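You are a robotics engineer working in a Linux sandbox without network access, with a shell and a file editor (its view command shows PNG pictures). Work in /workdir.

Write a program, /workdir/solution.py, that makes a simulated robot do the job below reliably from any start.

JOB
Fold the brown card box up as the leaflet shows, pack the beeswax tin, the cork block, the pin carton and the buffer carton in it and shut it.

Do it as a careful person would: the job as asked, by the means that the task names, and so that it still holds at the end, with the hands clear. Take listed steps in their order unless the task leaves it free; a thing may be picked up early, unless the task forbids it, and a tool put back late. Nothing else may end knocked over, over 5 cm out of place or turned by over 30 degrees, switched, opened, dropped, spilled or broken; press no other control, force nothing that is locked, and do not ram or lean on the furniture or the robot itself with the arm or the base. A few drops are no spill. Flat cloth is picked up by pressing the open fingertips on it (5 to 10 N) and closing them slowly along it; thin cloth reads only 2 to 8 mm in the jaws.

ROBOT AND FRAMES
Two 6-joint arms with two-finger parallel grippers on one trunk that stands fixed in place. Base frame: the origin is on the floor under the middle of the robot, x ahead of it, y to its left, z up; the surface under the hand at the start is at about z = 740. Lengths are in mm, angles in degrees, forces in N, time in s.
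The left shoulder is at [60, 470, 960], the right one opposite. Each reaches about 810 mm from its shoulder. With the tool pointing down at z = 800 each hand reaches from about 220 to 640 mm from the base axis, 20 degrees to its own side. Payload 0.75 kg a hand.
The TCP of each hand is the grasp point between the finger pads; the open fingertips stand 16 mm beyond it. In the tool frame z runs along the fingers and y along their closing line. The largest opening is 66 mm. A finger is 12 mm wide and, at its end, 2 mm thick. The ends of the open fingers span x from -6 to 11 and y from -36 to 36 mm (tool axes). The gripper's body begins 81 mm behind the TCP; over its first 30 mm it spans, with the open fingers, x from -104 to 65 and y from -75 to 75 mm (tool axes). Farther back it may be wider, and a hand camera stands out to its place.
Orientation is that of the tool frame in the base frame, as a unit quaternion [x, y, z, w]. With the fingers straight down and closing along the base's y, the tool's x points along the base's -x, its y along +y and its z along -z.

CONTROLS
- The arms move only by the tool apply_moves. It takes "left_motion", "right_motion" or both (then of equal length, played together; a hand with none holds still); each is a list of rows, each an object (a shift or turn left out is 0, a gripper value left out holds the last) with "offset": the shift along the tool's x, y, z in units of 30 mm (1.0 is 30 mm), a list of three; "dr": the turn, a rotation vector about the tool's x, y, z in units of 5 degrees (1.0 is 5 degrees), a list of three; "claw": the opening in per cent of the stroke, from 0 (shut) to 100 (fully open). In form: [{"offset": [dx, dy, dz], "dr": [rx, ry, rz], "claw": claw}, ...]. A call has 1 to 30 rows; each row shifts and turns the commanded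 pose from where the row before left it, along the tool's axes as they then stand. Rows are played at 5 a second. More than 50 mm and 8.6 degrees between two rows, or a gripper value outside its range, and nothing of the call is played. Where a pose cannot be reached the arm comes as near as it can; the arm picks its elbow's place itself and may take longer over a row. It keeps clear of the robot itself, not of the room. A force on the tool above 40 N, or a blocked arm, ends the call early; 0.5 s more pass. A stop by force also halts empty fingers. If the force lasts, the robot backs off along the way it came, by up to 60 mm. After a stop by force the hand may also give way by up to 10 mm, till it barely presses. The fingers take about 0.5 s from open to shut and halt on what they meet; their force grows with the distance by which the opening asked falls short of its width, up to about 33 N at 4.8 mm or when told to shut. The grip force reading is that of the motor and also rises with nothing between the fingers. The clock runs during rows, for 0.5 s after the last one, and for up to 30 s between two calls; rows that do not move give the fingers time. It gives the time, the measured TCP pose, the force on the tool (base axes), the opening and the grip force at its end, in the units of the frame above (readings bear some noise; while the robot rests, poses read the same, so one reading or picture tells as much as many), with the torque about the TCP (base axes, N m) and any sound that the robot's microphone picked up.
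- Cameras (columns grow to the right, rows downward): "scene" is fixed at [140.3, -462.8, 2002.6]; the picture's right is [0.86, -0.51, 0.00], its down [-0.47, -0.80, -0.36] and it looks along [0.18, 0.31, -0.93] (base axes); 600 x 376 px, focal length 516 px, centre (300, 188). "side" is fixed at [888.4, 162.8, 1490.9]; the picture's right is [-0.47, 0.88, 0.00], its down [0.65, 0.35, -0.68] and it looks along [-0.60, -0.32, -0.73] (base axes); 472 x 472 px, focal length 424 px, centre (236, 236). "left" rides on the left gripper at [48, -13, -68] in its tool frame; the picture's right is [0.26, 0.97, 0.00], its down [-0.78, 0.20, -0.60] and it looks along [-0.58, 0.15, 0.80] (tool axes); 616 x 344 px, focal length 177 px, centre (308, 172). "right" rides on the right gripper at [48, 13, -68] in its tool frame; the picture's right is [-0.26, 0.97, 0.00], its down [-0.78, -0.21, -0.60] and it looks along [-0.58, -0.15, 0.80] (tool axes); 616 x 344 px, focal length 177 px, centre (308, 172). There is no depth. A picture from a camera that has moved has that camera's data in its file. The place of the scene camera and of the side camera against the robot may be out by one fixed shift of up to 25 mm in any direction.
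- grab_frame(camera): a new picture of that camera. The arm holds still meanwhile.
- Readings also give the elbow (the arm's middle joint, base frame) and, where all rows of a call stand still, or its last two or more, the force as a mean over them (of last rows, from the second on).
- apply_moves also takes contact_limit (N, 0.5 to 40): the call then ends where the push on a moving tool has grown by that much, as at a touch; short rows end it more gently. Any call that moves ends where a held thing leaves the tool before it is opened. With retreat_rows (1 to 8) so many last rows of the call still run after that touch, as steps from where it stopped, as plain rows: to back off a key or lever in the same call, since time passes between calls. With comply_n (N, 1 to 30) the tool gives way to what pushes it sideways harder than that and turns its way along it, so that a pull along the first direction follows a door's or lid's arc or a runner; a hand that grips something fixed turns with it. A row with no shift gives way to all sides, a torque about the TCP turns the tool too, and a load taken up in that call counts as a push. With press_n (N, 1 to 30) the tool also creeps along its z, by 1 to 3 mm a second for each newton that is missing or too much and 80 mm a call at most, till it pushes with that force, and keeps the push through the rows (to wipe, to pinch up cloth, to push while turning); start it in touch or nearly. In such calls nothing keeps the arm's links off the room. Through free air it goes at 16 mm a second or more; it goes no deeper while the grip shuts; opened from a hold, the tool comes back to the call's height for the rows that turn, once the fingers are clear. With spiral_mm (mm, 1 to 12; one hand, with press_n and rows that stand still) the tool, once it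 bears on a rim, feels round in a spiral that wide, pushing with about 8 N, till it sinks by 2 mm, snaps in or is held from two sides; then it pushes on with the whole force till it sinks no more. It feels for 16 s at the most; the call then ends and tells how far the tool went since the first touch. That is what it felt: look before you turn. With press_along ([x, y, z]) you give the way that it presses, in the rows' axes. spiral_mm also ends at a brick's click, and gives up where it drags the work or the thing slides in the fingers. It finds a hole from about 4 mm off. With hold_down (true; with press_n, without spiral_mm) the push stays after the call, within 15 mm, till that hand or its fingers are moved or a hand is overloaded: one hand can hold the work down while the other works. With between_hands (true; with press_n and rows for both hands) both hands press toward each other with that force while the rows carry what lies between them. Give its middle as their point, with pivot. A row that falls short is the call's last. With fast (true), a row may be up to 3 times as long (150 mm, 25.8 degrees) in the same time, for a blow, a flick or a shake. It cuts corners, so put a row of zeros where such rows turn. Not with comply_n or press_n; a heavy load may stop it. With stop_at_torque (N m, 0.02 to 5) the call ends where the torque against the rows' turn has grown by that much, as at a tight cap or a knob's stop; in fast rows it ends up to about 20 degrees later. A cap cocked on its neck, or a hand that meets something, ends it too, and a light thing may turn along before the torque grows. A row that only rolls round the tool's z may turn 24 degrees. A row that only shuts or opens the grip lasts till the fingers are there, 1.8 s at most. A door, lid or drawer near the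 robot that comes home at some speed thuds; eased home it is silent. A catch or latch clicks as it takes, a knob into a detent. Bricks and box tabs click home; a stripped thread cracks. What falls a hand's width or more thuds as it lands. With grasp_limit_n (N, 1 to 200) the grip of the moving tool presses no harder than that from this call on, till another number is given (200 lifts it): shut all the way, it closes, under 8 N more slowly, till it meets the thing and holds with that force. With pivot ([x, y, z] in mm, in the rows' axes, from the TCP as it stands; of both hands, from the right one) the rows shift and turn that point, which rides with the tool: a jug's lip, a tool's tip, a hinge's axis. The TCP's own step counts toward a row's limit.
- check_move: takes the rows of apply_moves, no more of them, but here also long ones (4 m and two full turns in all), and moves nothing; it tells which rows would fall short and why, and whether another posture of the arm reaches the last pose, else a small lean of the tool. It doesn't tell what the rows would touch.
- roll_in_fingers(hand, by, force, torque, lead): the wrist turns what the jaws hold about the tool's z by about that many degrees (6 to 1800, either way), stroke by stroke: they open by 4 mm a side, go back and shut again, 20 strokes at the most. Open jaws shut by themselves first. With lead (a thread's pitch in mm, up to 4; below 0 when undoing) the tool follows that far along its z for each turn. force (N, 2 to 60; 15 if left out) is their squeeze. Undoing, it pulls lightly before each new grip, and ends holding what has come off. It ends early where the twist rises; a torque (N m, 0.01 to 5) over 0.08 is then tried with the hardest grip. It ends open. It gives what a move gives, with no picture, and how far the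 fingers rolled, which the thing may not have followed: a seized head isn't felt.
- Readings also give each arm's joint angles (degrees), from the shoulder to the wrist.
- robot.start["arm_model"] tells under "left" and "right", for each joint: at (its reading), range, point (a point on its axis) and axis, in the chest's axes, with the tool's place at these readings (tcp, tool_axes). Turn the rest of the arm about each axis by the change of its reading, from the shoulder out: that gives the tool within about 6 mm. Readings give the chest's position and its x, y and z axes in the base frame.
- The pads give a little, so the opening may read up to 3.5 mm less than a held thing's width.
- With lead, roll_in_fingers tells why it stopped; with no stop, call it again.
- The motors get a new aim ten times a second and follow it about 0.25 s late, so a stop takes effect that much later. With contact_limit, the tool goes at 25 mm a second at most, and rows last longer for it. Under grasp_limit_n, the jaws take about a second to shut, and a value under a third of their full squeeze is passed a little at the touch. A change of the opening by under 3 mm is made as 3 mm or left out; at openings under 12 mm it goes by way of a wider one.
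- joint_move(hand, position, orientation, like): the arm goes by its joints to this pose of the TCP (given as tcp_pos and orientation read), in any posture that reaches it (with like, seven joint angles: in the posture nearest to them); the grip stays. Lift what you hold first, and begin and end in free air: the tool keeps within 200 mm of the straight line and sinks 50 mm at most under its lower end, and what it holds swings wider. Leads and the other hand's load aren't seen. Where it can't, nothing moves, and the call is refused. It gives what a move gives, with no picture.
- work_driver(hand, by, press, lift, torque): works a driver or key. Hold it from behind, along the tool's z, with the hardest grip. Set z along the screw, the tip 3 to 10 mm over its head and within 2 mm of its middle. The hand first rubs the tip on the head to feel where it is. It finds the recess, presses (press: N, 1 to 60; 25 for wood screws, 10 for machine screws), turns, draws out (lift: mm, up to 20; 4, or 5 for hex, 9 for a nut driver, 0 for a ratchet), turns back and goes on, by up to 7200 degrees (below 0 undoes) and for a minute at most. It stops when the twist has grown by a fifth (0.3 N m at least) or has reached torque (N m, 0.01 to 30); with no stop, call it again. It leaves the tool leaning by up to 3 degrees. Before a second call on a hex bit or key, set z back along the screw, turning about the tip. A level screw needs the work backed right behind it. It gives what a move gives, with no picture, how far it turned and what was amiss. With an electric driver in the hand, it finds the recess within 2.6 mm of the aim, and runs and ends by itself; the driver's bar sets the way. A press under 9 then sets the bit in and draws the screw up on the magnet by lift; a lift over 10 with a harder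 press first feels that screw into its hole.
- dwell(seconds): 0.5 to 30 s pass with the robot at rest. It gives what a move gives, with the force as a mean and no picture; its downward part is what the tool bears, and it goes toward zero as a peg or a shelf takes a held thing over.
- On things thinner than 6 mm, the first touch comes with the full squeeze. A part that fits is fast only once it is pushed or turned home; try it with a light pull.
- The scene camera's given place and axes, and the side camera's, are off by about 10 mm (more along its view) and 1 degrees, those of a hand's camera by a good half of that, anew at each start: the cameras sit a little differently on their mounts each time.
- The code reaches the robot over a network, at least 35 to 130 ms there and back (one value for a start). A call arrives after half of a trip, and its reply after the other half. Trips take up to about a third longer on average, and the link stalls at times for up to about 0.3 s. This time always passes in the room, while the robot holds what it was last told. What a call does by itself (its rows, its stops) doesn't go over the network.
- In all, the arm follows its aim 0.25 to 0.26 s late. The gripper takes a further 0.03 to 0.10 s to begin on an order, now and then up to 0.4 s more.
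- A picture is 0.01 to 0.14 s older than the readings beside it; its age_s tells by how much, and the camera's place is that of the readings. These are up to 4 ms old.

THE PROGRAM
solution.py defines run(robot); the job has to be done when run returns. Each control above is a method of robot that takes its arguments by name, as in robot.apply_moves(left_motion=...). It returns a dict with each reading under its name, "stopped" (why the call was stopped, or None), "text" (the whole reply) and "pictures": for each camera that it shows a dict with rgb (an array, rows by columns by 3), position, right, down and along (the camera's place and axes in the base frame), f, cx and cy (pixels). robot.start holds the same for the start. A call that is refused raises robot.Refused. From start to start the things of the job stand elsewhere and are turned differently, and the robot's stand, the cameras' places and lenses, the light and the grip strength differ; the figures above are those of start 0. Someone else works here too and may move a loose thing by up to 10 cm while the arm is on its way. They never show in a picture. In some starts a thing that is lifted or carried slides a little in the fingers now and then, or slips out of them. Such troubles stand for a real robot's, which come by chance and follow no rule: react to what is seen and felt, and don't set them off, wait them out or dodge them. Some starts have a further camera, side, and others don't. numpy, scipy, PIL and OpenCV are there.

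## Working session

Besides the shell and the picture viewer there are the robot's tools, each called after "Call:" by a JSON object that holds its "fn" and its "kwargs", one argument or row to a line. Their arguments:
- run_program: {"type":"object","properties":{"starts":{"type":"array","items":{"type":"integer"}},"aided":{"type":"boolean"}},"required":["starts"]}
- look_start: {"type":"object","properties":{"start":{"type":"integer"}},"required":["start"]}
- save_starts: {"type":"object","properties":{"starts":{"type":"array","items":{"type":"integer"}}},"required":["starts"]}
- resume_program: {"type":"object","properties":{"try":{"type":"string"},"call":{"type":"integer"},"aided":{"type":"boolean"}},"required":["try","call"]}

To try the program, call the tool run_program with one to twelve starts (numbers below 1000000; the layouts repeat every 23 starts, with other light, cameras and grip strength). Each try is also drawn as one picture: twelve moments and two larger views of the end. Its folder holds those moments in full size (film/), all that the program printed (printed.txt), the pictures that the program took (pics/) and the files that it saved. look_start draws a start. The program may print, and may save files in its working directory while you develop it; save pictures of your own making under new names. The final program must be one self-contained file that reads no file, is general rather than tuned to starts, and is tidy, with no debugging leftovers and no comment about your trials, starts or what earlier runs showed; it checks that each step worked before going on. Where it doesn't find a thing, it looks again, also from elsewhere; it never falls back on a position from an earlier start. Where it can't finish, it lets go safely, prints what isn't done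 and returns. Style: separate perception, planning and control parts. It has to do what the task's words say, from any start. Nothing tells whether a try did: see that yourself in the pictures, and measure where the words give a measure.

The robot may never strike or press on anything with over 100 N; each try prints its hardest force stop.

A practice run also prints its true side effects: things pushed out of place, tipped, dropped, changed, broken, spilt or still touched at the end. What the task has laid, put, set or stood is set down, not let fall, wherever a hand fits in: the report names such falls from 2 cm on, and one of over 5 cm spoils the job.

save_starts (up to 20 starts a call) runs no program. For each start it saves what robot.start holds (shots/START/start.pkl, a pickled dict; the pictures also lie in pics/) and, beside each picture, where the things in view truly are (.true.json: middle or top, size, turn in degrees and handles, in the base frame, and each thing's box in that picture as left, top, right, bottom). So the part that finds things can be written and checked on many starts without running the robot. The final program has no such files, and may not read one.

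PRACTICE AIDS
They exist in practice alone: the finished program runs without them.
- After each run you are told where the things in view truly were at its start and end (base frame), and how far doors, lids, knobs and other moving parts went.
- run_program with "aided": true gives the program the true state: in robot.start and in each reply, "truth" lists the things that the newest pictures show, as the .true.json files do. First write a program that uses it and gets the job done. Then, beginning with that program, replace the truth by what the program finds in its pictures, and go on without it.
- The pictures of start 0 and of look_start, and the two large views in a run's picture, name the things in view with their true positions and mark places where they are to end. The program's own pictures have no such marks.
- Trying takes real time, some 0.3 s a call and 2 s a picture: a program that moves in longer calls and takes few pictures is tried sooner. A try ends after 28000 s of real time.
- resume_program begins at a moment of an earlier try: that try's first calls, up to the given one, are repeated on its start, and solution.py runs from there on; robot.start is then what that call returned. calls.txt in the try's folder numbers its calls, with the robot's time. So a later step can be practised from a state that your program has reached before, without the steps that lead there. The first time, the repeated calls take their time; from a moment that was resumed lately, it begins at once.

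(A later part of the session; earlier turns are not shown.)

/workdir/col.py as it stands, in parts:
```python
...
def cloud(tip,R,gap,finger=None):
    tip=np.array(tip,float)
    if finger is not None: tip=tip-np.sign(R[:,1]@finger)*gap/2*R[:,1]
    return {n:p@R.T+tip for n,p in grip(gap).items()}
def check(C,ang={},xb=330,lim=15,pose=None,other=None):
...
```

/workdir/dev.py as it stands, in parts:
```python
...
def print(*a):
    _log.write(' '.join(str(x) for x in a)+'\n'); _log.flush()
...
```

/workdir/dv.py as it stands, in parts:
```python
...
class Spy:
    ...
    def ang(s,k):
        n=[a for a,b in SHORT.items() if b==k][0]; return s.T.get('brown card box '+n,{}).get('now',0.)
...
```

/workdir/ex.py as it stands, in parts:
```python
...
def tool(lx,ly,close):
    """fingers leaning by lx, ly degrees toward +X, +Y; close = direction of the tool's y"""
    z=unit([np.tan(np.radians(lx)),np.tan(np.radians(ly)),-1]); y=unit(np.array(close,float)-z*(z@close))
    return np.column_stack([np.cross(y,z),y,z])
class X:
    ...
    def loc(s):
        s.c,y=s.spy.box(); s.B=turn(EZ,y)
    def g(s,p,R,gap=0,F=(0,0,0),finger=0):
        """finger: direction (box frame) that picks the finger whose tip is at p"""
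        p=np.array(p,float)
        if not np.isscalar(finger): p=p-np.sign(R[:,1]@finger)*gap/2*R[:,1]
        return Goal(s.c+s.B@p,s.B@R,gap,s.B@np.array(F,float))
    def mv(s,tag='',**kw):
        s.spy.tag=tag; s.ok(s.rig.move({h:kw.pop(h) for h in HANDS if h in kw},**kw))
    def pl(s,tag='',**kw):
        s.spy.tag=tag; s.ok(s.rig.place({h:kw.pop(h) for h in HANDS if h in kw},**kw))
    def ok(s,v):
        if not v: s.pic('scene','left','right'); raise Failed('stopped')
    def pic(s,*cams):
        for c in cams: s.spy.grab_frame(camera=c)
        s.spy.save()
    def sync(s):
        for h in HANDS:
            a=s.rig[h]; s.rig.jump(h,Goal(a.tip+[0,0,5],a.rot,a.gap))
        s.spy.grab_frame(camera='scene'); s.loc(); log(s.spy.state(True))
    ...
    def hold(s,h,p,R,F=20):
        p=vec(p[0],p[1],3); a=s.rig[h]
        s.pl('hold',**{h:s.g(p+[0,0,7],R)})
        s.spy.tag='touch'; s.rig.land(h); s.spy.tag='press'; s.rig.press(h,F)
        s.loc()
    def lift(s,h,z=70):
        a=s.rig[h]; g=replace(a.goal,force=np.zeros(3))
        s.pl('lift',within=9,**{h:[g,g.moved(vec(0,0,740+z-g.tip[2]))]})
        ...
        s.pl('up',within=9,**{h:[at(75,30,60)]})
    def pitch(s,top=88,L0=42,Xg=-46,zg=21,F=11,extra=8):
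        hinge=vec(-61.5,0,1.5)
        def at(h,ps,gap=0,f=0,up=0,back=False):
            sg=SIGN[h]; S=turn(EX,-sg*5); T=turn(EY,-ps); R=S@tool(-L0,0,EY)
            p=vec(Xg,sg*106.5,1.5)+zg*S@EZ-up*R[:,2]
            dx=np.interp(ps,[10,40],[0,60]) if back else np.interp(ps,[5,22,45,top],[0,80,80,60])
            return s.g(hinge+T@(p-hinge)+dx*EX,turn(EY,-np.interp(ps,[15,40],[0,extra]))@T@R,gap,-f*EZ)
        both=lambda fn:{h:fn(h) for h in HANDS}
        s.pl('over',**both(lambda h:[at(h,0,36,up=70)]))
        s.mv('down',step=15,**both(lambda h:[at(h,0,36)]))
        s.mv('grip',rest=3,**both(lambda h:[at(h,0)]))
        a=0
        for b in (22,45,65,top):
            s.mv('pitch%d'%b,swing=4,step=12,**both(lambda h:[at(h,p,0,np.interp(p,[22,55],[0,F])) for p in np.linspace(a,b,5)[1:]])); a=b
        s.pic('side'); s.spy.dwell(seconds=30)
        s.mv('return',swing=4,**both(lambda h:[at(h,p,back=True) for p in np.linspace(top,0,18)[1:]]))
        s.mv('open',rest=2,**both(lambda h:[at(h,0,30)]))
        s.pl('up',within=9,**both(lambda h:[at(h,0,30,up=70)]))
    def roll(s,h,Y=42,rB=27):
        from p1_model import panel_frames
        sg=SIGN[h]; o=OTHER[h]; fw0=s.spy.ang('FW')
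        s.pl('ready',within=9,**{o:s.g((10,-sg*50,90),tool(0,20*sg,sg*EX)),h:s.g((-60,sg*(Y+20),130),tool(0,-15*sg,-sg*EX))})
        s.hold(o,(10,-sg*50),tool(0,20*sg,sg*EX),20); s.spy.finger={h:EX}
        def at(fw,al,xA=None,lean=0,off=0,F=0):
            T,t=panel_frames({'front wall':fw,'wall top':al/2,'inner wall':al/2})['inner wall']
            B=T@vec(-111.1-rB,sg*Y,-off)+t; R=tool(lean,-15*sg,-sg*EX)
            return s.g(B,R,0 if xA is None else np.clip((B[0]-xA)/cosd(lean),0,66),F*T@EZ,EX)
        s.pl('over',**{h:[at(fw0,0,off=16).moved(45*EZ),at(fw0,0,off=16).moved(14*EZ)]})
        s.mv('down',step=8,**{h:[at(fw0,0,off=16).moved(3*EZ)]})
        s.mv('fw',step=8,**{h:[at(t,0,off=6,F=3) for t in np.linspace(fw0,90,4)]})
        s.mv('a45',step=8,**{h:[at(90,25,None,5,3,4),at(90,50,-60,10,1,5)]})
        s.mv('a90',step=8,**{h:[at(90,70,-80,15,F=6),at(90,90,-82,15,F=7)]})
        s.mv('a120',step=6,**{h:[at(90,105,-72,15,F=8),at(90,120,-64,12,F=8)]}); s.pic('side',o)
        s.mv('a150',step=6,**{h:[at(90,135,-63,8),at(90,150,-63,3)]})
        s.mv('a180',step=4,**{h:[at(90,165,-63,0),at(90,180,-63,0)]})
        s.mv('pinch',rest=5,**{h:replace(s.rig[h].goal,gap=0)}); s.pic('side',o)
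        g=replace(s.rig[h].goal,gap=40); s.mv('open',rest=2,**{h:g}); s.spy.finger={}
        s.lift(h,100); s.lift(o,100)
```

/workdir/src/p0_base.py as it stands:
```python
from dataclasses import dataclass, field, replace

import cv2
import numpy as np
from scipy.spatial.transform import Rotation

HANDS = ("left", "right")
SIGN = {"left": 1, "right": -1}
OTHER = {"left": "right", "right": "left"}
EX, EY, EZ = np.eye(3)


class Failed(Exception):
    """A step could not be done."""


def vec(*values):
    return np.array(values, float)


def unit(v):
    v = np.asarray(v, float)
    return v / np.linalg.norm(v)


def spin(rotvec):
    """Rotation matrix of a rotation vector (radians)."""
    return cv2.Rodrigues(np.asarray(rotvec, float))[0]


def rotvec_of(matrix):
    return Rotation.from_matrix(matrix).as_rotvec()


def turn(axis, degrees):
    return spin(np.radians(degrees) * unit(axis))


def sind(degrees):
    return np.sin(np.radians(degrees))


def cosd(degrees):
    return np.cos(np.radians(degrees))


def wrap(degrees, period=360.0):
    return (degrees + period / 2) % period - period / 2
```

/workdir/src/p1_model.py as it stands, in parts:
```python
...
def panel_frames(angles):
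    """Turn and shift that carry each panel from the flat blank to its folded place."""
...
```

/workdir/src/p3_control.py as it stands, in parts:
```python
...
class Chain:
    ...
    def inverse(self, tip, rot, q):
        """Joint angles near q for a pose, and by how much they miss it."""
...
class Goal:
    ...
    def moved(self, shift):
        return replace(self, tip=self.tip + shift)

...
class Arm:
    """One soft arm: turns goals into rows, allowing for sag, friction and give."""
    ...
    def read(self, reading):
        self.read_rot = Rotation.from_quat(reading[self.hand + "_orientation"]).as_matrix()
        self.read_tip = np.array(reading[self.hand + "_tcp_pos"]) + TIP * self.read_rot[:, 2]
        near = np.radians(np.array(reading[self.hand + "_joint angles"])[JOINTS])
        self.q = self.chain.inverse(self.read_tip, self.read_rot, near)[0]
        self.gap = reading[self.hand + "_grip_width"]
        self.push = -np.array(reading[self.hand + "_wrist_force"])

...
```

```bash
cd /workdir && ls start0/pics runs | head -60; ./L 029 | tail -40; cat shots/0/pics/*scene.true.json 2>/dev/null | head -c 5000
```

```text
runs:
003_start0
004_start18
005_start18
006_start18
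007_start18
008_start18
009_start19
009_start2
009_start7
010_start18
011_start18
012_start19
012_start2
013_start19
014_start18
015_start19
016_start18
017_start18
018_start18
019_start18
020_start18
021_start18
022_start18
023_start18
024_start18
025_start18
026_start18
027_start18
028_start18
029_start18

start0/pics:
000_left.json
000_left.png
000_right.json
000_right.png
000_scene.json
000_scene.png
000_side.json
000_side.png
#73  L(-64,83,89) e(0.0,1.2,0.4) P(-1,1,-1) w30  | box=323,-55,741/y5/t0 LS=78 RS=82 LFE=63 RFE=60 RBE=-0.8 
#74  R(20,-47,72) e(-1.4,-1.5,-0.1) P(-0,-0,-0)   |  
#75  pic scene |  
box=323,-55,741/y5/t0 LS=78 RS=82 LFE=63 RFE=60 RBE=-0.8 FW=0 WT=0 IW=0 BW=0 LID=0
#76 over L(0,113,74) e(-0.5,0.0,-0.7) P(4,-3,-2) w36 R(2,-112,73) e(0.8,0.8,-1.1) P(4,2,-0) w36  |  
#77 down L(-47,109,22) e(-0.9,0.9,-0.8) P(-0,-1,-1) w36 R(-45,-109,22) e(1.2,-0.7,0.0) P(-1,0,-1) w36  |  
#78 grip L(-48,116,21) e(-1.1,2.3,-1.5) P(2,-4,-6) w2 R(-48,-108,21) e(2.7,-5.0,-1.2) P(-1,3,-6) w2  | box=326,-59,741/y6/t0 LS=84 RS=85 LFE=62 
#79 pitch22 L(-50,115,27) e(-1.9,2.0,0.1) P(-1,1,-2) w2 R(-54,-109,30) e(1.7,-5.4,2.9) P(-1,1,-4) w2  | box=400,-51,768/y7/t23 LS=83 RS=82 LFE=63 RFE=61 FW=19.2 WT=3.6 
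#80 pitch45 L(-42,113,25) e(-1.4,1.5,-2.2) P(-3,6,-1) w2 R(-52,-105,30) e(-0.3,-0.4,2.3) P(-4,-3,-5) w2  | box=384,-51,785/y8/t45 LS=81 RS=86 LFE=78 RFE=83 FW=46 WT=1.4 
#81 pitch65 L(-27,109,27) e(4.9,-2.7,2.1) P(-4,6,-11) w2 R(-50,-103,22) e(-3.7,1.4,-2.0) P(1,-1,-12) w2  | box=359,-53,798/y9/t66 LS=80 RS=89 LFE=84 RFE=88 FW=67 
#82 pitch88 L(-18,105,26) e(15.6,-6.2,8.3) P(-4,8,-14) w2 R(-41,-107,15) e(3.3,-1.4,-3.1) P(-3,-2,-7) w2  | box=340,-54,802/y8/t81 LS=81 RS=88 LFE=88 RFE=89 FW=81 
#83  pic side | FW=82 
#84   | box=337,-54,802/y8/t83 LS=80 FW=83 
#85 return L(-45,116,29) e(5.6,5.2,6.3) P(4,-5,-1) w2 R(-45,-109,30) e(9.5,-3.0,7.4) P(2,3,-1) w2  | box=330,-56,747/y6/t3 LS=84 RS=84 LFE=79 RFE=80 RBE=-0.7 FW=43 WT=1.3 BW=1.7 
#86  L(-42,116,37) e(8.7,3.0,14.2) P(12,-16,-21) w2 R(-46,-107,36) e(12.5,-3.9,13.4) P(6,8,-16) w2  | box=332,-57,751/y7/t7 LS=85 LFE=81 FW=42 BW=2.9 
#87 open L(-36,117,28) e(14.7,4.4,5.3) P(0,-1,-2) w30 R(-43,-106,33) e(15.2,-2.5,10.6) P(3,4,-10) w30  | box=332,-57,746/y7/t4 LS=77 RS=82 LFE=73 RFE=78 LBE=0.6 RBE=-0.6 
#88 up L(17,121,68) e(20.6,5.4,-6.2) P(5,-5,-2) w30 R(5,-112,71) e(16.3,-2.0,-3.3) P(4,2,-1) w30  | box=332,-57,741/y7/t0 RS=80 LFE=72 RFE=75 BW=0 LW=0.8 
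#89  L(4,125,64) e(7.5,9.0,-10.3) P(-3,4,2) w30 R(-7,-115,66) e(5.1,-4.8,-8.0) P(-5,-3,3) w30  | WT=1.2 
#90  L(1,123,70) e(4.8,6.8,-4.3) P(-4,6,2) w30 R(-10,-114,71) e(1.9,-4.1,-2.8) P(-6,-3,1) w30  |  
#91  pic scene |  
#92  pic scene |  
#93  pic left |  
#94  pic right |  
{"time_s": 0.0, "things": [{"name": "brown card box", "centre": [328.0, -99.0, 741.0], "size": [213.0, 123.0, 3.0], "yaw": -83.0, "tilt": 0, "foot_top_z": [740.0, 743.0], "box": [260, 168, 349, 260]}, {"name": "beeswax tin", "centre": [407.0, 185.0, 758.0], "size": [51.0, 51.0, 18.0], "yaw": -88.0, "tilt": 0, "foot_top_z": [749.0, 767.0], "box": [267, 102, 284, 121]}, {"name": "brown card box inside", "top": [329.0, -99.0, 743.0], "size": [186.0, 86.0], "yaw": -83.0}, {"name": "cork block", "centre": [324.0, 183.0, 758.0], "size": [56.0, 36.0, 18.0], "yaw": -80.0, "tilt": 0, "foot_top_z": [749.0, 767.0], "box": [237, 118, 260, 138]}, {"name": "pin carton", "centre": [322.0, -381.0, 758.0], "size": [56.0, 36.0, 18.0], "yaw": 95.0, "tilt": 0, "foot_top_z": [749.0, 767.0], "box": [353, 294, 378, 323]}, {"name": "buffer carton", "centre": [404.0, -366.0, 758.0], "size": [56.0, 36.0, 18.0], "yaw": 106.0, "tilt": 0, "foot_top_z": [749.0, 767.0], "box": [375, 272, 403, 299]}, {"name": "brown card box right back ear", "centre": [424.0, -216.0, 741.0], "handles": [[442.0, -210.0, 741.0]], "moves": "turns", "axis": [0.11, -0.99, 0.0], "pivot": [400.0, -220.0, 741.0], "now": 0.0, "shut_open": [90.0, 0.0]}, {"name": "brown card box right side", "centre": [342.0, -226.0, 741.0], "moves": "turns", "axis": [-0.99, -0.11, 0.0], "pivot": [340.0, -205.0, 741.0], "now": 0.0, "shut_open": [90.0, 0.0], "box": [311, 231, 357, 272]}, {"name": "spare goods board", "centre": [369.0, -373.0, 744.0], "size": [120.0, 180.0,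 9.0], "yaw": 100.0, "tilt": 0, "foot_top_z": [740.0, 749.0], "box": [347, 256, 422, 341]}, {"name": "brown card box right lid wing", "centre": [504.0, -197.0, 741.0], "handles": [[515.0, -207.0, 741.0]], "moves": "turns", "axis": [-0.99, -0.11, 0.0], "pivot": [500.0, -182.0, 741.0], "now": 0.0, "shut_open": [90.0, 0.0]}, {"name": "brown card box right front ear", "centre": [257.0, -236.0, 741.0], "handles": [[236.0, -234.0, 741.0]], "moves": "turns", "axis": [-0.11, 0.99, 0.0], "pivot": [285.0, -233.0, 741.0], "now": -0.0, "shut_open": [90.0, 0.0], "box": [294, 260, 322, 282]}, {"name": "brown card box back wall", "centre": [410.0, -89.0, 741.0], "moves": "turns", "axis": [0.11, -0.99, 0.0], "pivot": [389.0, -92.0, 741.0], "now": -0.0, "shut_open": [90.0, 0.0], "box": [298, 159, 358, 229]}, {"name": "brown card box left side", "centre": [313.0, 29.0, 741.0], "moves": "turns", "axis": [0.99, 0.11, 0.0], "pivot": [316.0, 7.0, 741.0], "now": 0.0, "shut_open": [90.0, 0.0], "box": [251, 157, 296, 195]}, {"name": "brown card box left front ear", "centre": [228.0, 19.0, 741.0], "handles": [[209.0, 8.0, 741.0]], "moves": "turns", "axis": [-0.11, 0.99, 0.0], "pivot": [255.0, 23.0, 741.0], "now": -0.0, "shut_open": [90.0, 0.0], "box": [236, 183, 260, 206]}, {"name": "brown card box lid", "centre": [488.0, -80.0, 741.0], "moves": "turns", "axis": [0.11, -0.99, 0.0], "pivot": [432.0, -87.0, 741.0], "now": -0.0, "shut_open": [90.0, 0.0], "box": [312, 137, 388, 214]}, {"name": "brown card box front wall", "centre": [245.0, -108.0, 741.0], "moves": "turns", "axis": [-0.11, 0.99, 0.0], "pivot": [267.0, -106.0, 741.0], "now": -0.0, "shut_open": [90.0, 0.0], "box": [246, 195, 310, 271]}]}
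```

View /workdir/start0/pics/000_scene.png

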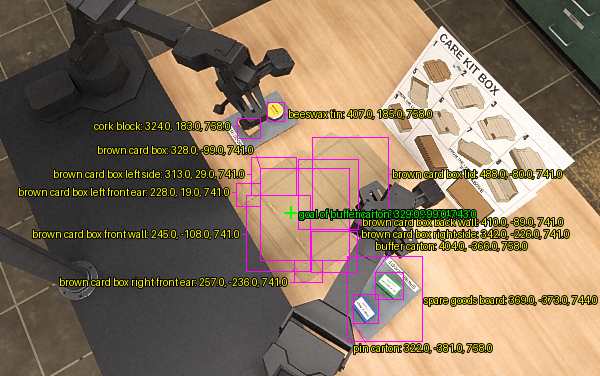

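View /workdir/start0/pics/000_side.png

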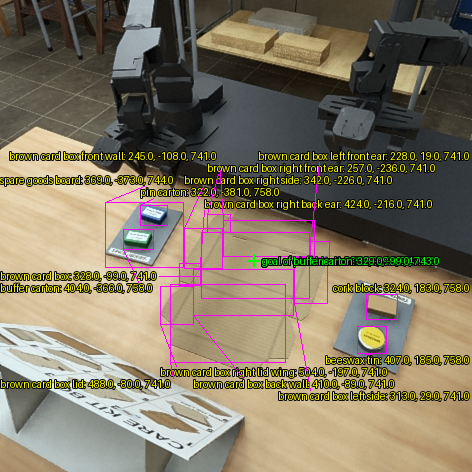

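```bash
cd /workdir && python - <<'E'
import re
s=open('ex.py').read()
a=s.index('    def pitch('); b=s.index('    def roll(')
s=s[:a]+'''    def pitch(s,top=90,L0=43,Xg=-15,zg=21,F=8,extra=4,xs=(430,395,305)):
        hinge=vec(-61.5,0,1.5); h0=(s.c+s.B@hinge)[0]
        def at(h,ps,gap=0,f=0,up=0,back=False):
            sg=SIGN[h]; S=turn(EX,-sg*5); T=turn(EY,-ps); R=S@tool(-L0,0,EY)
            p=vec(Xg,sg*106.5,1.5)+zg*S@EZ-up*R[:,2]
            dx=(np.interp(ps,[12,50],[xs[2],xs[1]]) if back else np.interp(ps,[8,28,45,top],[h0,xs[0],xs[0],xs[1]]))-h0
            return s.g(hinge+T@(p-hinge),turn(EY,-np.interp(ps,[15,40],[0,extra]))@T@R,gap,-f*EZ).moved(dx*EX)
        both=lambda fn:{h:fn(h) for h in HANDS}
        s.pl('over',**both(lambda h:[at(h,0,36,up=70)]))
        s.mv('down',step=15,**both(lambda h:[at(h,0,36)]))
        s.mv('grip',rest=3,**both(lambda h:[at(h,0)]))
        a=0
        for b in (28,45,65,top):
            s.mv('pitch%d'%b,swing=4,step=12,**both(lambda h:[at(h,p,0,np.interp(p,[35,70],[0,F])) for p in np.linspace(a,b,5)[1:]])); a=b
        s.pic('side'); s.spy.dwell(seconds=30)
        s.mv('return',swing=4,**both(lambda h:[at(h,p,back=True) for p in np.linspace(top,5,18)[1:]]))
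        s.mv('open',rest=2,**both(lambda h:[at(h,5,30,back=True)]))
        s.pl('up',within=9,**both(lambda h:[at(h,5,30,up=70,back=True)]))
'''+s[b:]
open('ex.py','w').write(s)
E
cat > solution.py <<'E'
import sys; sys.path.insert(0,'/workdir')
from ex import *
def run(robot):
    x=X(robot,72); x.sync()
    x.pitch(); x.pic('scene'); x.loc(); x.ok(x.spy.ang('FW')>38)
    x.roll('left'); x.pic('scene','left','right','side')
E
```

```text
(no output)
```

Call:
{"fn": "resume_program", "kwargs": {
  "try": "028_start18",
  "call": 72,
  "aided": true
}}

```text
start 18: the program crashed; ended at 290 s after 26 calls; force stops 0; side effects: care box is still touched; care box inner is still touched; picture: runs/030_start18/film.png
truly, at the start (base frame, mm): brown card box middle [319.0, -54.0, 741.0], turned -85.0 degrees; beeswax tin middle [325.0, 183.0, 758.0], turned 134.0 degrees; brown card box inside top [321.0, -54.0, 743.0], turned -85.0 degrees; cork block middle [385.0, 240.0, 758.0], turned 142.0 degrees; pin carton middle [312.0, -390.0, 758.0], turned 54.0 degrees; buffer carton middle [384.0, -433.0, 758.0], turned 65.0 degrees; brown card box left side middle [308.0, 74.0, 741.0], turned to 0.0 degrees (shut 90.0, open 0.0); brown card box left back ear middle [391.0, 80.0, 741.0], turned to 0.0 degrees (shut 90.0, open 0.0); brown card box left front ear middle [223.0, 67.0, 741.0], turned to -0.0 degrees (shut 90.0, open 0.0); finish goods board middle [360.0, 216.0, 744.0], turned 134.0 degrees; brown card box right side middle [330.0, -182.0, 741.0], turned to 0.0 degrees (shut 90.0, open 0.0); brown card box left lid wing middle [473.0, 77.0, 741.0], turned to 0.0 degrees (shut 90.0, open 0.0); brown card box back wall middle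 [402.0, -47.0, 741.0], turned to -0.0 degrees (shut 90.0, open 0.0); brown card box right back ear middle [412.0, -174.0, 741.0], turned to 0.0 degrees (shut 90.0, open 0.0); brown card box right front ear middle [245.0, -188.0, 741.0], turned to -0.0 degrees (shut 90.0, open 0.0); brown card box front wall middle [236.0, -61.0, 741.0], turned to -0.0 degrees (shut 90.0, open 0.0)
truly, at the end (base frame, mm): brown card box middle [369.0, -65.0, 741.0], turned -87.0 degrees; beeswax tin middle [325.0, 183.0, 758.0], turned 134.0 degrees; brown card box inside top [371.0, -65.0, 743.0], turned -87.0 degrees; cork block middle [385.0, 240.0, 758.0], turned 142.0 degrees; buffer carton middle [384.0, -433.0, 758.0], turned 65.0 degrees; brown card box inner wall middle [301.0, -68.0, 811.0], turned to 11.3 degrees (shut 90.0, open 0.0); brown card box right side middle [375.0, -178.0, 762.0], turned to 73.1 degrees (shut 90.0, open 0.0); brown card box wall top middle [298.0, -69.0, 787.0], turned to 11.8 degrees (shut 90.0, open 0.0); brown card box right front ear middle [313.0, -155.0, 770.0], turned to 84.9 degrees (shut 90.0, open 0.0); brown card box front wall middle [303.0, -68.0, 763.0], turned to 76.8 degrees (shut 90.0, open 0.0); brown card box left front ear middle [304.0, 21.0, 771.0], turned to 84.1 degrees (shut 90.0, open 0.0); brown card box right back ear middle [458.0, -173.0, 762.0], turned to -0.6 degrees (shut 90.0, open 0.0); brown card box back wall middle [452.0, -61.0, 743.0], turned to 3.1 degrees (shut 90.0, open 0.0); brown card box left side middle [363.0, 49.0, 762.0], turned to 69.3 degrees (shut 90.0, open 0.0); brown card box lid middle [530.0, -57.0, 750.0], turned to 3.2 degrees (shut 90.0, open 0.0); brown card box right lid wing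 middle [538.0, -174.0, 750.0], turned to 0.0 degrees (shut 90.0, open 0.0)
truly, parts that move: brown card box left side turns from 90 (shut) to 0 (open) degrees: 0 at the start, 0 to 84.1 on the way, 69.3 at the end; brown card box left back ear turns from 90 (shut) to 0 (open) degrees: 0 at the start, 0 to 0.2 on the way, 0.2 at the end; brown card box left front ear turns from 90 (shut) to 0 (open) degrees: -0 at the start, -0 to 88.7 on the way, 84.1 at the end; brown card box right side turns from 90 (shut) to 0 (open) degrees: 0 at the start, 0 to 90.3 on the way, 73.1 at the end; brown card box left lid wing turns from 90 (shut) to 0 (open) degrees: 0 at the start, 0 to 0 on the way, 0 at the end; brown card box back wall turns from 90 (shut) to 0 (open) degrees: -0 at the start, -0.1 to 3.1 on the way, 3.1 at the end; brown card box right back ear turns from 90 (shut) to 0 (open) degrees: 0 at the start, -0.8 to 0 on the way, -0.6 at the end; brown card box right front ear turns from 90 (shut) to 0 (open) degrees: -0 at the start, -0 to 89.4 on the way, 84.9 at the end
Traceback (most recent call last):
  File "solution.py", line 6, in run
    x.roll('left'); x.pic('scene','left','right','side')
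    ~~~~~~^^^^^^^^
  File "/workdir/ex.py", line 128, in roll
    s.mv('a90',step=8,**{h:[at(90,70,-80,15,F=6),at(90,90,-82,15,F=7)]})
    ~~~~^^^^^^^^^^^^^^^^^^^^^^^^^^^^^^^^^^^^^^^^^^^^^^^^^^^^^^^^^^^^^^^^
  File "/workdir/ex.py", line 17, in mv
    s.spy.tag=tag; s.ok(s.rig.move({h:kw.pop(h) for h in HANDS if h in kw},**kw))
                        ~~~~~~~~~~^^^^^^^^^^^^^^^^^^^^^^^^^^^^^^^^^^^^^^^^^^^^^^
  File "/workdir/src/p3_control.py", line 206, in move
    self.add_rows(rows, {h: starts[h].toward(ends[h], k / count) for h in paths})
    ~~~~~~~~~~~~~^^^^^^^^^^^^^^^^^^^^^^^^^^^^^^^^^^^^^^^^^^^^^^^^^^^^^^^^^^^^^^^^
  File "/workdir/src/p3_control.py", line 219, in add_rows
    ends = {hand: self[hand].command_for(goal) for hand, goal in goals.items()}
                  ~~~~~~~~~~~~~~~~~~~~~~^^^^^^
  File "/workdir/src/p3_control.py", line 120, in command_for
    raise Failed(f"the {self.hand} hand cannot reach {np.round(goal.tip)}")
p0_base.Failed: the left hand cannot reach [302. -26. 795.]
```

```bash
cd /workdir && ./L | cut -c1-260
```

```text
#73  L(-65,85,89) e(-0.5,2.5,0.3) P(-0,-1,-1) w30  | box=323,-55,741/y5/t0 LS=78 RS=82 LFE=63 RFE=60 RBE=-0.8 
#74  R(20,-47,72) e(-1.4,-1.4,-0.0) P(-1,-1,-1)   |  
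#75  pic scene |  
box=323,-55,741/y5/t0 LS=78 RS=82 LFE=63 RFE=60 RBE=-0.8 FW=0 WT=0 IW=0 BW=0 LID=0
#76 over L(32,113,73) e(-0.4,0.7,-0.7) P(4,-5,-1) w36 R(33,-113,72) e(0.6,-0.5,-1.7) P(5,3,-0) w36  |  
#77 down L(-15,107,23) e(0.1,-1.0,0.9) P(-4,4,2) w36 R(-14,-108,23) e(1.4,0.2,0.5) P(-4,-2,2) w36  |  
#78 grip L(-14,116,23) e(0.9,1.4,0.9) P(-2,1,-1) w2 R(-18,-108,22) e(4.4,-5.5,-0.1) P(-3,2,0) w2  | box=327,-60,742/y7/t0 LS=84 RS=85 LFE=62 
#79 pitch28 L(-22,114,42) e(-1.1,2.0,0.6) P(3,-4,-5) w2 R(-24,-109,45) e(0.9,-4.8,2.8) P(7,5,-4) w2  | box=484,-59,770/y6/t24 LS=82 RS=82 LFE=63 RFE=62 RBE=-0.7 FW=20 WT=4.0 BW=2.8 
#80 pitch45 L(-22,115,52) e(5.6,2.5,2.8) P(-4,4,-2) w2 R(-26,-110,56) e(5.9,-5.8,6.4) P(-5,1,-6) w2  | box=478,-60,784/y6/t36 LS=80 RS=80 LFE=65 RFE=65 RBE=-0.6 FW=27 WT=7.1 IW=1.9 BW=0 
#81 pitch65 L(-19,112,54) e(1.4,-0.9,1.6) P(-4,5,-4) w2 R(-32,-103,55) e(0.1,1.1,2.6) P(-4,-3,-4) w2  | box=442,-61,791/y8/t54 LS=81 RS=88 LFE=81 RFE=86 FW=54 WT=1.4 IW=1.4 
#82 pitch90 L(-16,105,60) e(8.2,-8.5,11.6) P(-5,6,-17) w2 R(-37,-104,45) e(1.8,-1.7,-2.6) P(-2,-0,-8) w2  | box=406,-63,802/y9/t83 LS=80 RS=90 LFE=88 RFE=89 FW=83 
#83  pic side |  
#84   | box=401,-63,803/y10/t86 LS=79 LFE=89 FW=87 
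#85 return L(-18,115,32) e(2.5,1.1,5.6) P(4,-7,-1) w2 R(-18,-108,33) e(6.6,-5.7,6.4) P(3,5,-1) w2  | box=372,-60,753/y6/t6 LS=83 RS=85 LFE=80 RFE=82 FW=45 WT=1.3 
#86  L(-14,115,27) e(0.2,1.9,1.0) P(6,-9,-4) w2 R(-14,-108,27) e(4.1,-5.4,0.2) P(5,5,-3) w2  | box=366,-60,745/y6/t3 RS=84 RFE=81 IW=1.3 BW=2.9 
#87 open L(-11,113,25) e(-0.5,0.4,-1.2) P(5,-5,-1) w30 R(-12,-105,27) e(1.7,-1.2,0.7) P(2,2,-1) w30  | box=362,-60,741/y6/t0 LS=77 RS=80 LFE=74 RFE=77 WT=1.2 BW=1.6 
#88 up L(34,117,80) e(0.8,0.1,-1.7) P(4,-5,-1) w30 R(29,-110,80) e(0.4,-0.8,-1.8) P(5,3,-1) w30  |  
#89  pic scene |  
#90 ready L(-61,61,132) e(-1.1,-1.0,2.1) P(0,0,3)  R(8,-49,92) e(-1.5,1.2,1.6) P(-4,-3,0)   | LID=1.6 
#91 hold R(8,-51,10) e(-1.6,-1.2,0.2) P(-2,-1,-2)   |  
#92 touch R(8,-52,2) e(-2.1,-1.6,-7.9) P(2,3,-7)   | BW=1.7 
#93 press R(8,-52,2) e(-2.1,-1.6,-0.2) P(-3,-3,-16)   |  
#94  R(8,-52,2) e(-2.2,-1.7,-0.3) P(-2,-4,-18)   |  
#95 over L(-130.3,41.4,55.5) e(-2.0,-0.6,-1.4) P(-0,-1,-1)   | RFE=76 FW=44 WT=1.0 IW=1.1 
#96 down L(-138.5,41.3,45.3) e(-10.3,-0.7,-0.6) P(4,-3,-4)   | LFE=70 RFE=73 FW=38 WT=0 IW=0 
#97 fw L(-70.4,40.7,83.3) e(-1.4,-1.3,5.2) P(5,-6,-6)   | LS=69 RS=73 LFE=86 RFE=87 FW=82 WT=5.3 IW=4.6 
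#98 a45 L(-65.3,38.0,80.0) e(-15.9,-7.0,10.5) P(13,-7,-20) w19  | box=369,-65,741/y3/t0 LFE=84 RFE=85 FW=77 WT=11.8 IW=11.3 BW=3.1 LID=3.2 
```

```bash
cd /workdir && cat > t2.py <<'E'
import sys,pickle; sys.path.insert(0,'src')
from p3_control import *
from col import tool
np.set_printoptions(precision=0,suppress=True,linewidth=200)
d=pickle.load(open('shots/18/start.pkl','rb'))
print(np.array(d['arm_model']['left']['range']).tolist())
for h,sg in SIGN.items():
  a=Arm(h,d)
  for cl in (-sg*EX,sg*EX):
    for lx,ly in ((0,0),(15,-15),(25,-15),(25,0),(35,-15),(-20,-15)):
        q,m=a.chain.inverse(vec(302,-60+sg*35,795),tool(lx,ly*sg,cl),a.chain.rest); print(h,cl,lx,ly,np.degrees(q),round(m,1))
E
python t2.py
```

```text
[[-175.0, 175.0], [-104.0, 70.0], [0.0, 0.0], [2.0, 178.0], [-175.0, 175.0], [-105.0, 126.0], [-175.0, 175.0]]
left [-1. -0. -0.] 0 0 [ 64.  50.  59.   0.  71. 154.] 0.0
left [-1. -0. -0.] 15 -15 [ 67.  37.  86. -12.  38. 167.] 0.0
left [-1. -0. -0.] 25 -15 [ 71.  37.  89. -32.  36. 175.] 43.5
left [-1. -0. -0.] 25 0 [ 73.  45.  74. -29.  58. 175.] 9.2
left [-1. -0. -0.] 35 -15 [ 75.  38.  91. -51.  39. 175.] 111.6
left [-1. -0. -0.] -20 -15 [ 55.  49.  64.  26.  69. 132.] 0.0
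left [1. 0. 0.] 0 0 [ 64.  50.  59.  -0.  71. -26.] 0.0
left [1. 0. 0.] 15 -15 [ 67.  37.  86. -12.  38. -13.] 0.0
left [1. 0. 0.] 25 -15 [ 71.  37.  89. -32.  36.   7.] 0.0
left [1. 0. 0.] 25 0 [ 73.  45.  73. -29.  58.  -2.] 0.0
left [1. 0. 0.] 35 -15 [ 75.  38.  91. -51.  39.  27.] 0.0
left [1. 0. 0.] -20 -15 [ 55.  49.  64.  26.  69. -48.] 0.0
right [1. 0. 0.] 0 0 [ 57.  31.  96.   0.  54. 147.] 0.0
right [1. 0. 0.] 15 -15 [ 60.  22. 115. -13.  23. 163.] 0.0
right [1. 0. 0.] 25 -15 [ 65.  22. 118. -46.  22. 175.] 80.3
right [1. 0. 0.] 25 0 [ 68.  27. 107. -36.  42. 175.] 33.2
right [1. 0. 0.] 35 -15 [ 70.  24. 121. -72.  28. 175.] 182.5
right [1. 0. 0.] -20 -15 [ 46.  33.  95.  29.  59. 117.] 0.0
right [-1. -0. -0.] 0 0 [ 57.  31.  95.  -0.  54. -33.] 0.0
right [-1. -0. -0.] 15 -15 [ 60.  22. 115. -13.  23. -17.] 0.0
right [-1. -0. -0.] 25 -15 [ 65.  22. 118. -46.  22.  18.] 0.0
right [-1. -0. -0.] 25 0 [ 68.  27. 107. -36.  42.   4.] 0.0
right [-1. -0. -0.] 35 -15 [ 70.  24. 121. -72.  28.  47.] 0.0
right [-1. -0. -0.] -20 -15 [ 46.  33.  95.  29.  59. -63.] 0.0
```

```bash
cd /workdir && cat > t2.py <<'E'
from col import *
ang=dict(LS=78,RS=78,LFE=80,RFE=80,FW=90)
for name,Rh in (('EY',tool(0,-22,EY)),('camin',tool(0,-22,-EX)),('camout',tool(0,-22,EX)),('camin10',tool(-10,-22,-EX)),('EY10',tool(-10,-22,EY))):
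  for p in ((20,55,3),(30,50,3)):
    H=cloud(p,Rh,0); print(name,p,'holder:',check(H,ang,385))
    for Y,ly in ((-30,0),(-40,10)):
      o=[]
      for (x,z,l,g) in ((-146,46,0,0),(-65,76,23,0),(-29,47,15,55),(-39,33,8,28),(-51,19,0,10)):
        r=check(cloud((x,Y,z),tool(l,ly,-EX),g,EX),{},385,other=H); o.append(r)
      print('   ',Y,ly,o)
E
python t2.py
```

```text
EY (20, 55, 3) holder: f+/base -1, f+/LS 11, f-/base 0
    -30 0 ['body/PLAT 23', '', 'f-/HAND 23, body/HAND 19', 'f-/HAND 21, body/HAND 13, d405/HAND 22, wrist/HAND 21', 'f-/HAND 22, body/HAND 9, d405/HAND 8, wrist/HAND 4']
    -40 10 ['body/PLAT 15', '', '', 'd405/HAND 29', 'd405/HAND 17']
EY (30, 50, 3) holder: f+/base -1, f+/LS 15, f-/base 0
    -30 0 ['body/PLAT 23', '', 'f-/HAND 21, body/HAND 15', 'f-/HAND 18, body/HAND 9, d405/HAND 24', 'f-/HAND 19, body/HAND 4, d405/HAND 8, wrist/HAND 14']
    -40 10 ['body/PLAT 15', '', '', '', 'body/HAND 30, d405/HAND 27, wrist/HAND 29']
camin (20, 55, 3) holder: f+/base -1, f-/base -1, body/IW 3
    -30 0 ['body/PLAT 23', '', 'd405/HAND 18', 'body/HAND 25, d405/HAND 7', 'body/HAND 20, d405/HAND 1, wrist/HAND 20']
    -40 10 ['body/PLAT 15', '', '', '', 'd405/HAND 23']
camin (30, 50, 3) holder: f+/base -1, f-/base -1, body/IW 13
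    -30 0 ['body/PLAT 23', '', 'body/HAND 29, d405/HAND 22', 'body/HAND 21, d405/HAND 8', 'body/HAND 15, d405/HAND 1, wrist/HAND 28']
    -40 10 ['body/PLAT 15', '', '', 'd405/HAND 29', 'd405/HAND 18']
camout (20, 55, 3) holder: f+/base -1, f-/base -1, body/IW 3
    -30 0 ['body/PLAT 23', 'body/HAND 27', 'f-/HAND 13, body/HAND 2, d405/HAND 18', 'f-/HAND 18, body/HAND 1, d405/HAND 7, wrist/HAND 28', 'body/HAND 1, d405/HAND 1, wrist/HAND 16']
    -40 10 ['body/PLAT 15', '', 'f-/HAND 30, body/HAND 20', 'body/HAND 17', 'body/HAND 19, d405/HAND 19, wrist/HAND 19']
camout (30, 50, 3) holder: f+/base -1, f-/base -1, body/IW 13
    -30 0 ['body/PLAT 23', '', 'f-/HAND 22, body/HAND 12, d405/HAND 22', 'f-/HAND 24, body/HAND 1, d405/HAND 8', 'body/HAND 1, d405/HAND 1, wrist/HAND 19']
    -40 10 ['body/PLAT 15', '', 'body/HAND 19', 'body/HAND 12, d405/HAND 29', 'body/HAND 14, d405/HAND 18, wrist/HAND 29']
camin10 (20, 55, 3) holder: f+/base -1, f-/base -1, f-/LS 15
    -30 0 ['body/PLAT 23', '', 'd405/HAND 25', 'body/HAND 26, d405/HAND 8', 'body/HAND 20, d405/HAND 1']
    -40 10 ['body/PLAT 15', '', '', 'd405/HAND 30', 'd405/HAND 23']
camin10 (30, 50, 3) holder: f+/base -1, f-/base -1
    -30 0 ['body/PLAT 23', '', '', 'body/HAND 24, d405/HAND 18', 'body/HAND 16, d405/HAND 5']
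    -40 10 ['body/PLAT 15', '', '', '', 'd405/HAND 19']
EY10 (20, 55, 3) holder: f+/base -1, f+/LS 8, f+/LBE 10, f-/base -1
    -30 0 ['body/PLAT 23', '', 'f-/HAND 29, body/HAND 21', 'f-/HAND 27, body/HAND 12, d405/HAND 24', 'f-/HAND 28, body/HAND 9, d405/HAND 9, wrist/HAND 27']
    -40 10 ['body/PLAT 15', '', '', '', '']
EY10 (30, 50, 3) holder: f+/base -1, f+/LS 12, f+/LBE 13, f-/base -1
    -30 0 ['body/PLAT 23', '', 'body/HAND 24', 'body/HAND 8', 'body/HAND 4, d405/HAND 19']
    -40 10 ['body/PLAT 15', '', '', '', 'body/HAND 30']
```

```bash
cd /workdir && python - <<'E'
s=open('ex.py').read()
b=s.index('    def roll(')
s=s[:b]+'''    def roll(s,h,Y=40,rB=26,d=14):
        from p1_model import panel_frames
        sg=SIGN[h]; o=OTHER[h]; Rh=tool(-10,22*sg,EY); R=lambda l:tool(l,-10*sg,sg*EX)
        s.pl('ready',within=9,**{o:s.g((22,-sg*52,90),Rh),h:s.g((-100,sg*(Y+20),130),R(0))})
        s.hold(o,(22,-sg*52),Rh,20); s.spy.finger={h:EX}; fw0=s.spy.ang('FW')
        def edge(fw,F=0,out=0):
            l=np.interp(fw,[fw0,88],[0,23]); E=vec(-61.5-89*cosd(fw)-1.5*sind(fw),sg*Y,1.5+89*sind(fw)-1.5*cosd(fw))
            return s.g(E-d*vec(sind(23-l),0,cosd(23-l))-(2+out)*EX,R(l),0,F*vec(sind(fw),0,cosd(fw)))
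        def at(fw,al,xA=None,lean=0,off=2,F=0,Fx=0):
            T,t=panel_frames({'front wall':fw,'wall top':al/2,'inner wall':al/2})['inner wall']
            B=T@vec(-111.1-rB,sg*Y,-off)+t
            return s.g(B,R(lean),0 if xA is None else np.clip((B[0]-xA)/cosd(lean),0,66),F*T@EZ+Fx*EX,EX)
        s.pl('over',**{h:[edge(fw0,0,12).moved(40*EZ),edge(fw0,0,12)]})
        s.mv('fw',step=6,swing=4,**{h:[edge(t,3) for t in np.linspace(fw0,90,6)]})
        s.mv('a45',step=6,**{h:[at(90,15,None,23,2,4),at(90,30,None,23,2,4),at(90,50,-62,20,2,5)]})
        s.mv('a90',step=6,**{h:[at(90,70,-80,17,1,F=6),at(90,90,-82,15,0,F=7)]})
        s.mv('a120',step=5,**{h:[at(90,105,-74,15,0,F=8),at(90,120,-66,12,0,F=8)]}); s.pic('side',o)
        s.mv('a150',step=5,**{h:[at(90,135,-63,8,0,F=6,Fx=6),at(90,150,-63,3,0,F=5,Fx=8)]})
        s.mv('a180',step=4,**{h:[at(90,165,-63,0,0,Fx=8),at(90,180,-63,0,0,Fx=8)]})
        s.mv('pinch',rest=5,**{h:replace(s.rig[h].goal,gap=0)}); s.pic('side',o)
        g=replace(s.rig[h].goal,gap=40,force=np.zeros(3)); s.mv('open',rest=2,**{h:g}); s.spy.finger={}
        s.lift(h,100); s.lift(o,100)
'''
s=s.replace('xs=(430,395,305)','xs=(430,395,328)')
open('ex.py','w').write(s)
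E
sed -i "s/x.roll('left')/x.roll('right')/" solution.py
```

```text
(no output)
```

Call:
{"fn": "resume_program", "kwargs": {
  "try": "028_start18",
  "call": 72,
  "aided": true
}}

```text
start 18: the program crashed; ended at 273 s after 15 calls; force stops 0; side effects: none; picture: runs/031_start18/film.png
truly, at the start (base frame, mm): brown card box middle [319.0, -54.0, 741.0], turned -85.0 degrees; beeswax tin middle [325.0, 183.0, 758.0], turned 134.0 degrees; brown card box inside top [321.0, -54.0, 743.0], turned -85.0 degrees; cork block middle [385.0, 240.0, 758.0], turned 142.0 degrees; pin carton middle [312.0, -390.0, 758.0], turned 54.0 degrees; buffer carton middle [384.0, -433.0, 758.0], turned 65.0 degrees; brown card box left side middle [308.0, 74.0, 741.0], turned to 0.0 degrees (shut 90.0, open 0.0); brown card box left back ear middle [391.0, 80.0, 741.0], turned to 0.0 degrees (shut 90.0, open 0.0); brown card box left front ear middle [223.0, 67.0, 741.0], turned to -0.0 degrees (shut 90.0, open 0.0); finish goods board middle [360.0, 216.0, 744.0], turned 134.0 degrees; brown card box right side middle [330.0, -182.0, 741.0], turned to 0.0 degrees (shut 90.0, open 0.0); brown card box left lid wing middle [473.0, 77.0, 741.0], turned to 0.0 degrees (shut 90.0, open 0.0); brown card box back wall middle [402.0, -47.0, 741.0], turned to -0.0 degrees (shut 90.0, open 0.0); brown card box right back ear middle [412.0, -174.0, 741.0], turned to 0.0 degrees (shut 90.0, open 0.0); brown card box right front ear middle [245.0, -188.0, 741.0], turned to -0.0 degrees (shut 90.0, open 0.0); brown card box front wall middle [236.0, -61.0, 741.0], turned to -0.0 degrees (shut 90.0, open 0.0)
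truly, at the end (base frame, mm): brown card box middle [362.0, -57.0, 742.0], turned -87.0 degrees; beeswax tin middle [325.0, 183.0, 758.0], turned 134.0 degrees; brown card box inside top [364.0, -57.0, 743.0], turned -87.0 degrees; cork block middle [385.0, 240.0, 758.0], turned 142.0 degrees; pin carton middle [312.0, -390.0, 758.0], turned 54.0 degrees; buffer carton middle [384.0, -433.0, 758.0], turned 65.0 degrees; brown card box left side middle [356.0, 54.0, 763.0], turned to 76.8 degrees (shut 90.0, open 0.0); brown card box right side middle [368.0, -167.0, 763.0], turned to 79.9 degrees (shut 90.0, open 0.0); brown card box right back ear middle [450.0, -163.0, 763.0], turned to -0.4 degrees (shut 90.0, open 0.0); brown card box left back ear middle [439.0, 58.0, 763.0], turned to 0.2 degrees (shut 90.0, open 0.0); brown card box left front ear middle [292.0, 25.0, 768.0], turned to 73.7 degrees (shut 90.0, open 0.0); brown card box right front ear middle [302.0, -145.0, 767.0], turned to 76.5 degrees (shut 90.0, open 0.0); brown card box back wall middle [445.0, -53.0, 742.0], turned to -0.3 degrees (shut 90.0, open 0.0); brown card box front wall middle [285.0, -61.0, 757.0], turned to 44.4 degrees (shut 90.0, open 0.0); brown card box right lid wing middle [532.0, -166.0, 744.0], turned to 0.0 degrees (shut 90.0, open 0.0); brown card box wall top middle [267.0, -62.0, 774.0], turned to 1.2 degrees (shut 90.0, open 0.0)
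truly, parts that move: brown card box left side turns from 90 (shut) to 0 (open) degrees: 0 at the start, 0 to 83.7 on the way, 76.8 at the end; brown card box left back ear turns from 90 (shut) to 0 (open) degrees: 0 at the start, 0 to 0.2 on the way, 0.2 at the end; brown card box left front ear turns from 90 (shut) to 0 (open) degrees: -0 at the start, -0 to 88.6 on the way, 73.7 at the end; brown card box right side turns from 90 (shut) to 0 (open) degrees: 0 at the start, 0 to 90.3 on the way, 79.9 at the end; brown card box left lid wing turns from 90 (shut) to 0 (open) degrees: 0 at the start, 0 to 0 on the way, 0 at the end; brown card box back wall turns from 90 (shut) to 0 (open) degrees: -0 at the start, -0.3 to 2.9 on the way, -0.3 at the end; brown card box right back ear turns from 90 (shut) to 0 (open) degrees: 0 at the start, -0.8 to 0 on the way, -0.4 at the end; brown card box right front ear turns from 90 (shut) to 0 (open) degrees: -0 at the start, -0 to 89.3 on the way, 76.5 at the end
Traceback (most recent call last):
  File "solution.py", line 5, in run
    x.pitch(); x.pic('scene'); x.loc(); x.ok(x.spy.ang('FW')>38)
    ~~~~~~~^^
  File "/workdir/ex.py", line 114, in pitch
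    s.pl('up',within=9,**both(lambda h:[at(h,5,30,up=70,back=True)]))
    ~~~~^^^^^^^^^^^^^^^^^^^^^^^^^^^^^^^^^^^^^^^^^^^^^^^^^^^^^^^^^^^^^
  File "/workdir/ex.py", line 19, in pl
    s.spy.tag=tag; s.ok(s.rig.place({h:kw.pop(h) for h in HANDS if h in kw},**kw))
                        ~~~~~~~~~~~^^^^^^^^^^^^^^^^^^^^^^^^^^^^^^^^^^^^^^^^^^^^^^
  File "/workdir/src/p3_control.py", line 227, in place
    done = self.move(paths, **options)
  File "/workdir/src/p3_control.py", line 206, in move
    self.add_rows(rows, {h: starts[h].toward(ends[h], k / count) for h in paths})
    ~~~~~~~~~~~~~^^^^^^^^^^^^^^^^^^^^^^^^^^^^^^^^^^^^^^^^^^^^^^^^^^^^^^^^^^^^^^^^
  File "/workdir/src/p3_control.py", line 219, in add_rows
    ends = {hand: self[hand].command_for(goal) for hand, goal in goals.items()}
                  ~~~~~~~~~~~~~~~~~~~~~~^^^^^^
  File "/workdir/src/p3_control.py", line 120, in command_for
    raise Failed(f"the {self.hand} hand cannot reach {np.round(goal.tip)}")
p0_base.Failed: the left hand cannot reach [391.  57. 803.]
```

```bash
cd /workdir && ./L | cut -c1-260 | tail -n +14
```

```text
#85 return L(-15,115,32) e(0.2,1.3,5.4) P(5,-8,-1) w2 R(-18,-108,33) e(4.6,-5.7,7.1) P(4,5,-2) w2  | box=392,-60,753/y7/t6 LS=82 RS=85 LFE=79 RFE=82 FW=45 WT=1.3 BW=2.8 
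#86  L(-13,116,26) e(-0.0,1.1,-0.1) P(7,-8,-4) w2 R(-13,-107,27) e(4.3,-5.2,1.0) P(5,5,-2) w2  | box=388,-61,745/y6/t3 LS=83 LFE=80 RFE=81 RBE=-0 BW=2.9 
#87 open L(7,107,26) e(0.4,-0.9,-0.3) P(0,-1,-2) w30 R(17,-110,28) e(2.9,-1.6,1.3) P(1,1,-0) w30  | box=362,-57,742/y3/t0 LS=77 RS=80 LFE=74 RFE=77 FW=44 WT=1.2 BW=-0 
```

```bash
cd /workdir && python - <<'E'
s=open('ex.py').read()
s=s.replace("S=turn(EX,-sg*5); T=turn(EY,-ps)","S=turn(EX,-sg*10); T=turn(EY,-ps)")
s=s.replace('xs=(430,395,328)','xs=(410,395,274)').replace("np.interp(ps,[8,28,45,top],[h0,xs[0],xs[0],xs[1]])","np.interp(ps,[10,36,45,top],[h0,xs[0],xs[0],xs[1]])").replace("np.interp(ps,[12,50],[xs[2],xs[1]])","np.interp(ps,[12,55],[xs[2],xs[1]])")
s=s.replace("[at(h,5,30,up=70,back=True)]","[replace(at(h,15,30,back=True),tip=s.rig[h].goal.tip+[10,0,70])]")
b=s.index('    def roll(')
s=s[:b]+'''    def roll(s,h,Y=40,rB=26,d=14):
        from p1_model import panel_frames
        sg=SIGN[h]; o=OTHER[h]; Rh=tool(-10,22*sg,EY); R=lambda l:tool(l,-10*sg,sg*EX)
        s.pl('ready',within=9,**{o:s.g((22,-sg*52,90),Rh),h:s.g((-90,sg*(Y+20),130),R(-12),66)})
        s.hold(o,(22,-sg*52),Rh,20); s.spy.finger={h:-EX}; fw0=s.spy.ang('FW')
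        def on(fw,al,r,off):
            T,t=panel_frames({'front wall':fw,'wall top':al*.55,'inner wall':al*.45})['inner wall']
            return T@vec(-111.1-r,sg*Y,-off)+t,T@EZ
        def edge(fw,F=0,out=0):
            l=np.interp(fw,[fw0,88],[-12,12]); E,n=on(fw,0,39.4,0)
            return s.g(E-d*vec(-sind(l+4),0,cosd(l+4))-out*EX,R(l),66,F*n,-EX)
        def pad(al,l,F):
            B,n=on(90,al,rB,1); return s.g(B,R(l),66,F*n,-EX)
        s.pl('over',**{h:[edge(fw0,0,8).moved(vec(6,0,35)),edge(fw0,0,8)]})
        s.mv('fw',step=6,swing=4,**{h:[edge(t,3) for t in np.linspace(fw0,88,6)]})
        s.mv('p50',step=6,**{h:[pad(15,18,4),pad(30,22,4),pad(50,25,5)]})
        s.mv('p100',step=6,**{h:[pad(70,25,6),pad(90,25,7),pad(105,25,7)]}); s.spy.dwell(seconds=30)
        s.pl('back',within=9,**{h:[pad(90,25,0),pad(60,25,0),pad(30,22,0),pad(30,22,0).moved(vec(-45,0,0)),pad(30,22,0).moved(vec(-50,0,40))]})
        s.pic('side',o); s.loc()
        fw0=s.spy.ang('FW'); al0=s.spy.ang('WT')+s.spy.ang('IW'); s.spy.finger={h:EX}
        def at(fw,al,xA=None,lean=0,off=2,F=0,Fx=0):
            B,n=on(fw,al,rB,off)
            return s.g(B,R(lean),0 if xA is None else np.clip((B[0]-xA)/cosd(lean),0,66),F*n+Fx*EX,EX)
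        s.pl('over',**{h:[at(fw0,al0,None,20,14).moved(40*EZ),at(fw0,al0,None,20,14)]})
        s.mv('a45',step=6,**{h:[at(fw0,al0,None,20,2,2),at((fw0+90)/2,al0+8,None,20,2,3),at(90,al0+18,None,20,2,4)]})
        s.mv('a90',step=6,**{h:[at(90,75,-80,17,1,F=5),at(90,90,-82,15,0,F=6)]})
        s.mv('a120',step=5,**{h:[at(90,105,-74,15,0,F=8),at(90,120,-66,12,0,F=8)]}); s.pic('side',o)
        s.mv('a150',step=5,**{h:[at(90,135,-63,8,0,F=6,Fx=6),at(90,150,-63,3,0,F=5,Fx=8)]})
        s.mv('a180',step=4,**{h:[at(90,165,-63,0,0,Fx=8),at(90,180,-63,0,0,Fx=8)]})
        s.mv('pinch',rest=5,**{h:replace(s.rig[h].goal,gap=0)}); s.pic('side',o)
        g=replace(s.rig[h].goal,gap=40,force=np.zeros(3)); s.mv('open',rest=2,**{h:g}); s.spy.finger={}
        s.lift(h,100); s.lift(o,100)
'''
open('ex.py','w').write(s)
E
```

```text
(no output)
```

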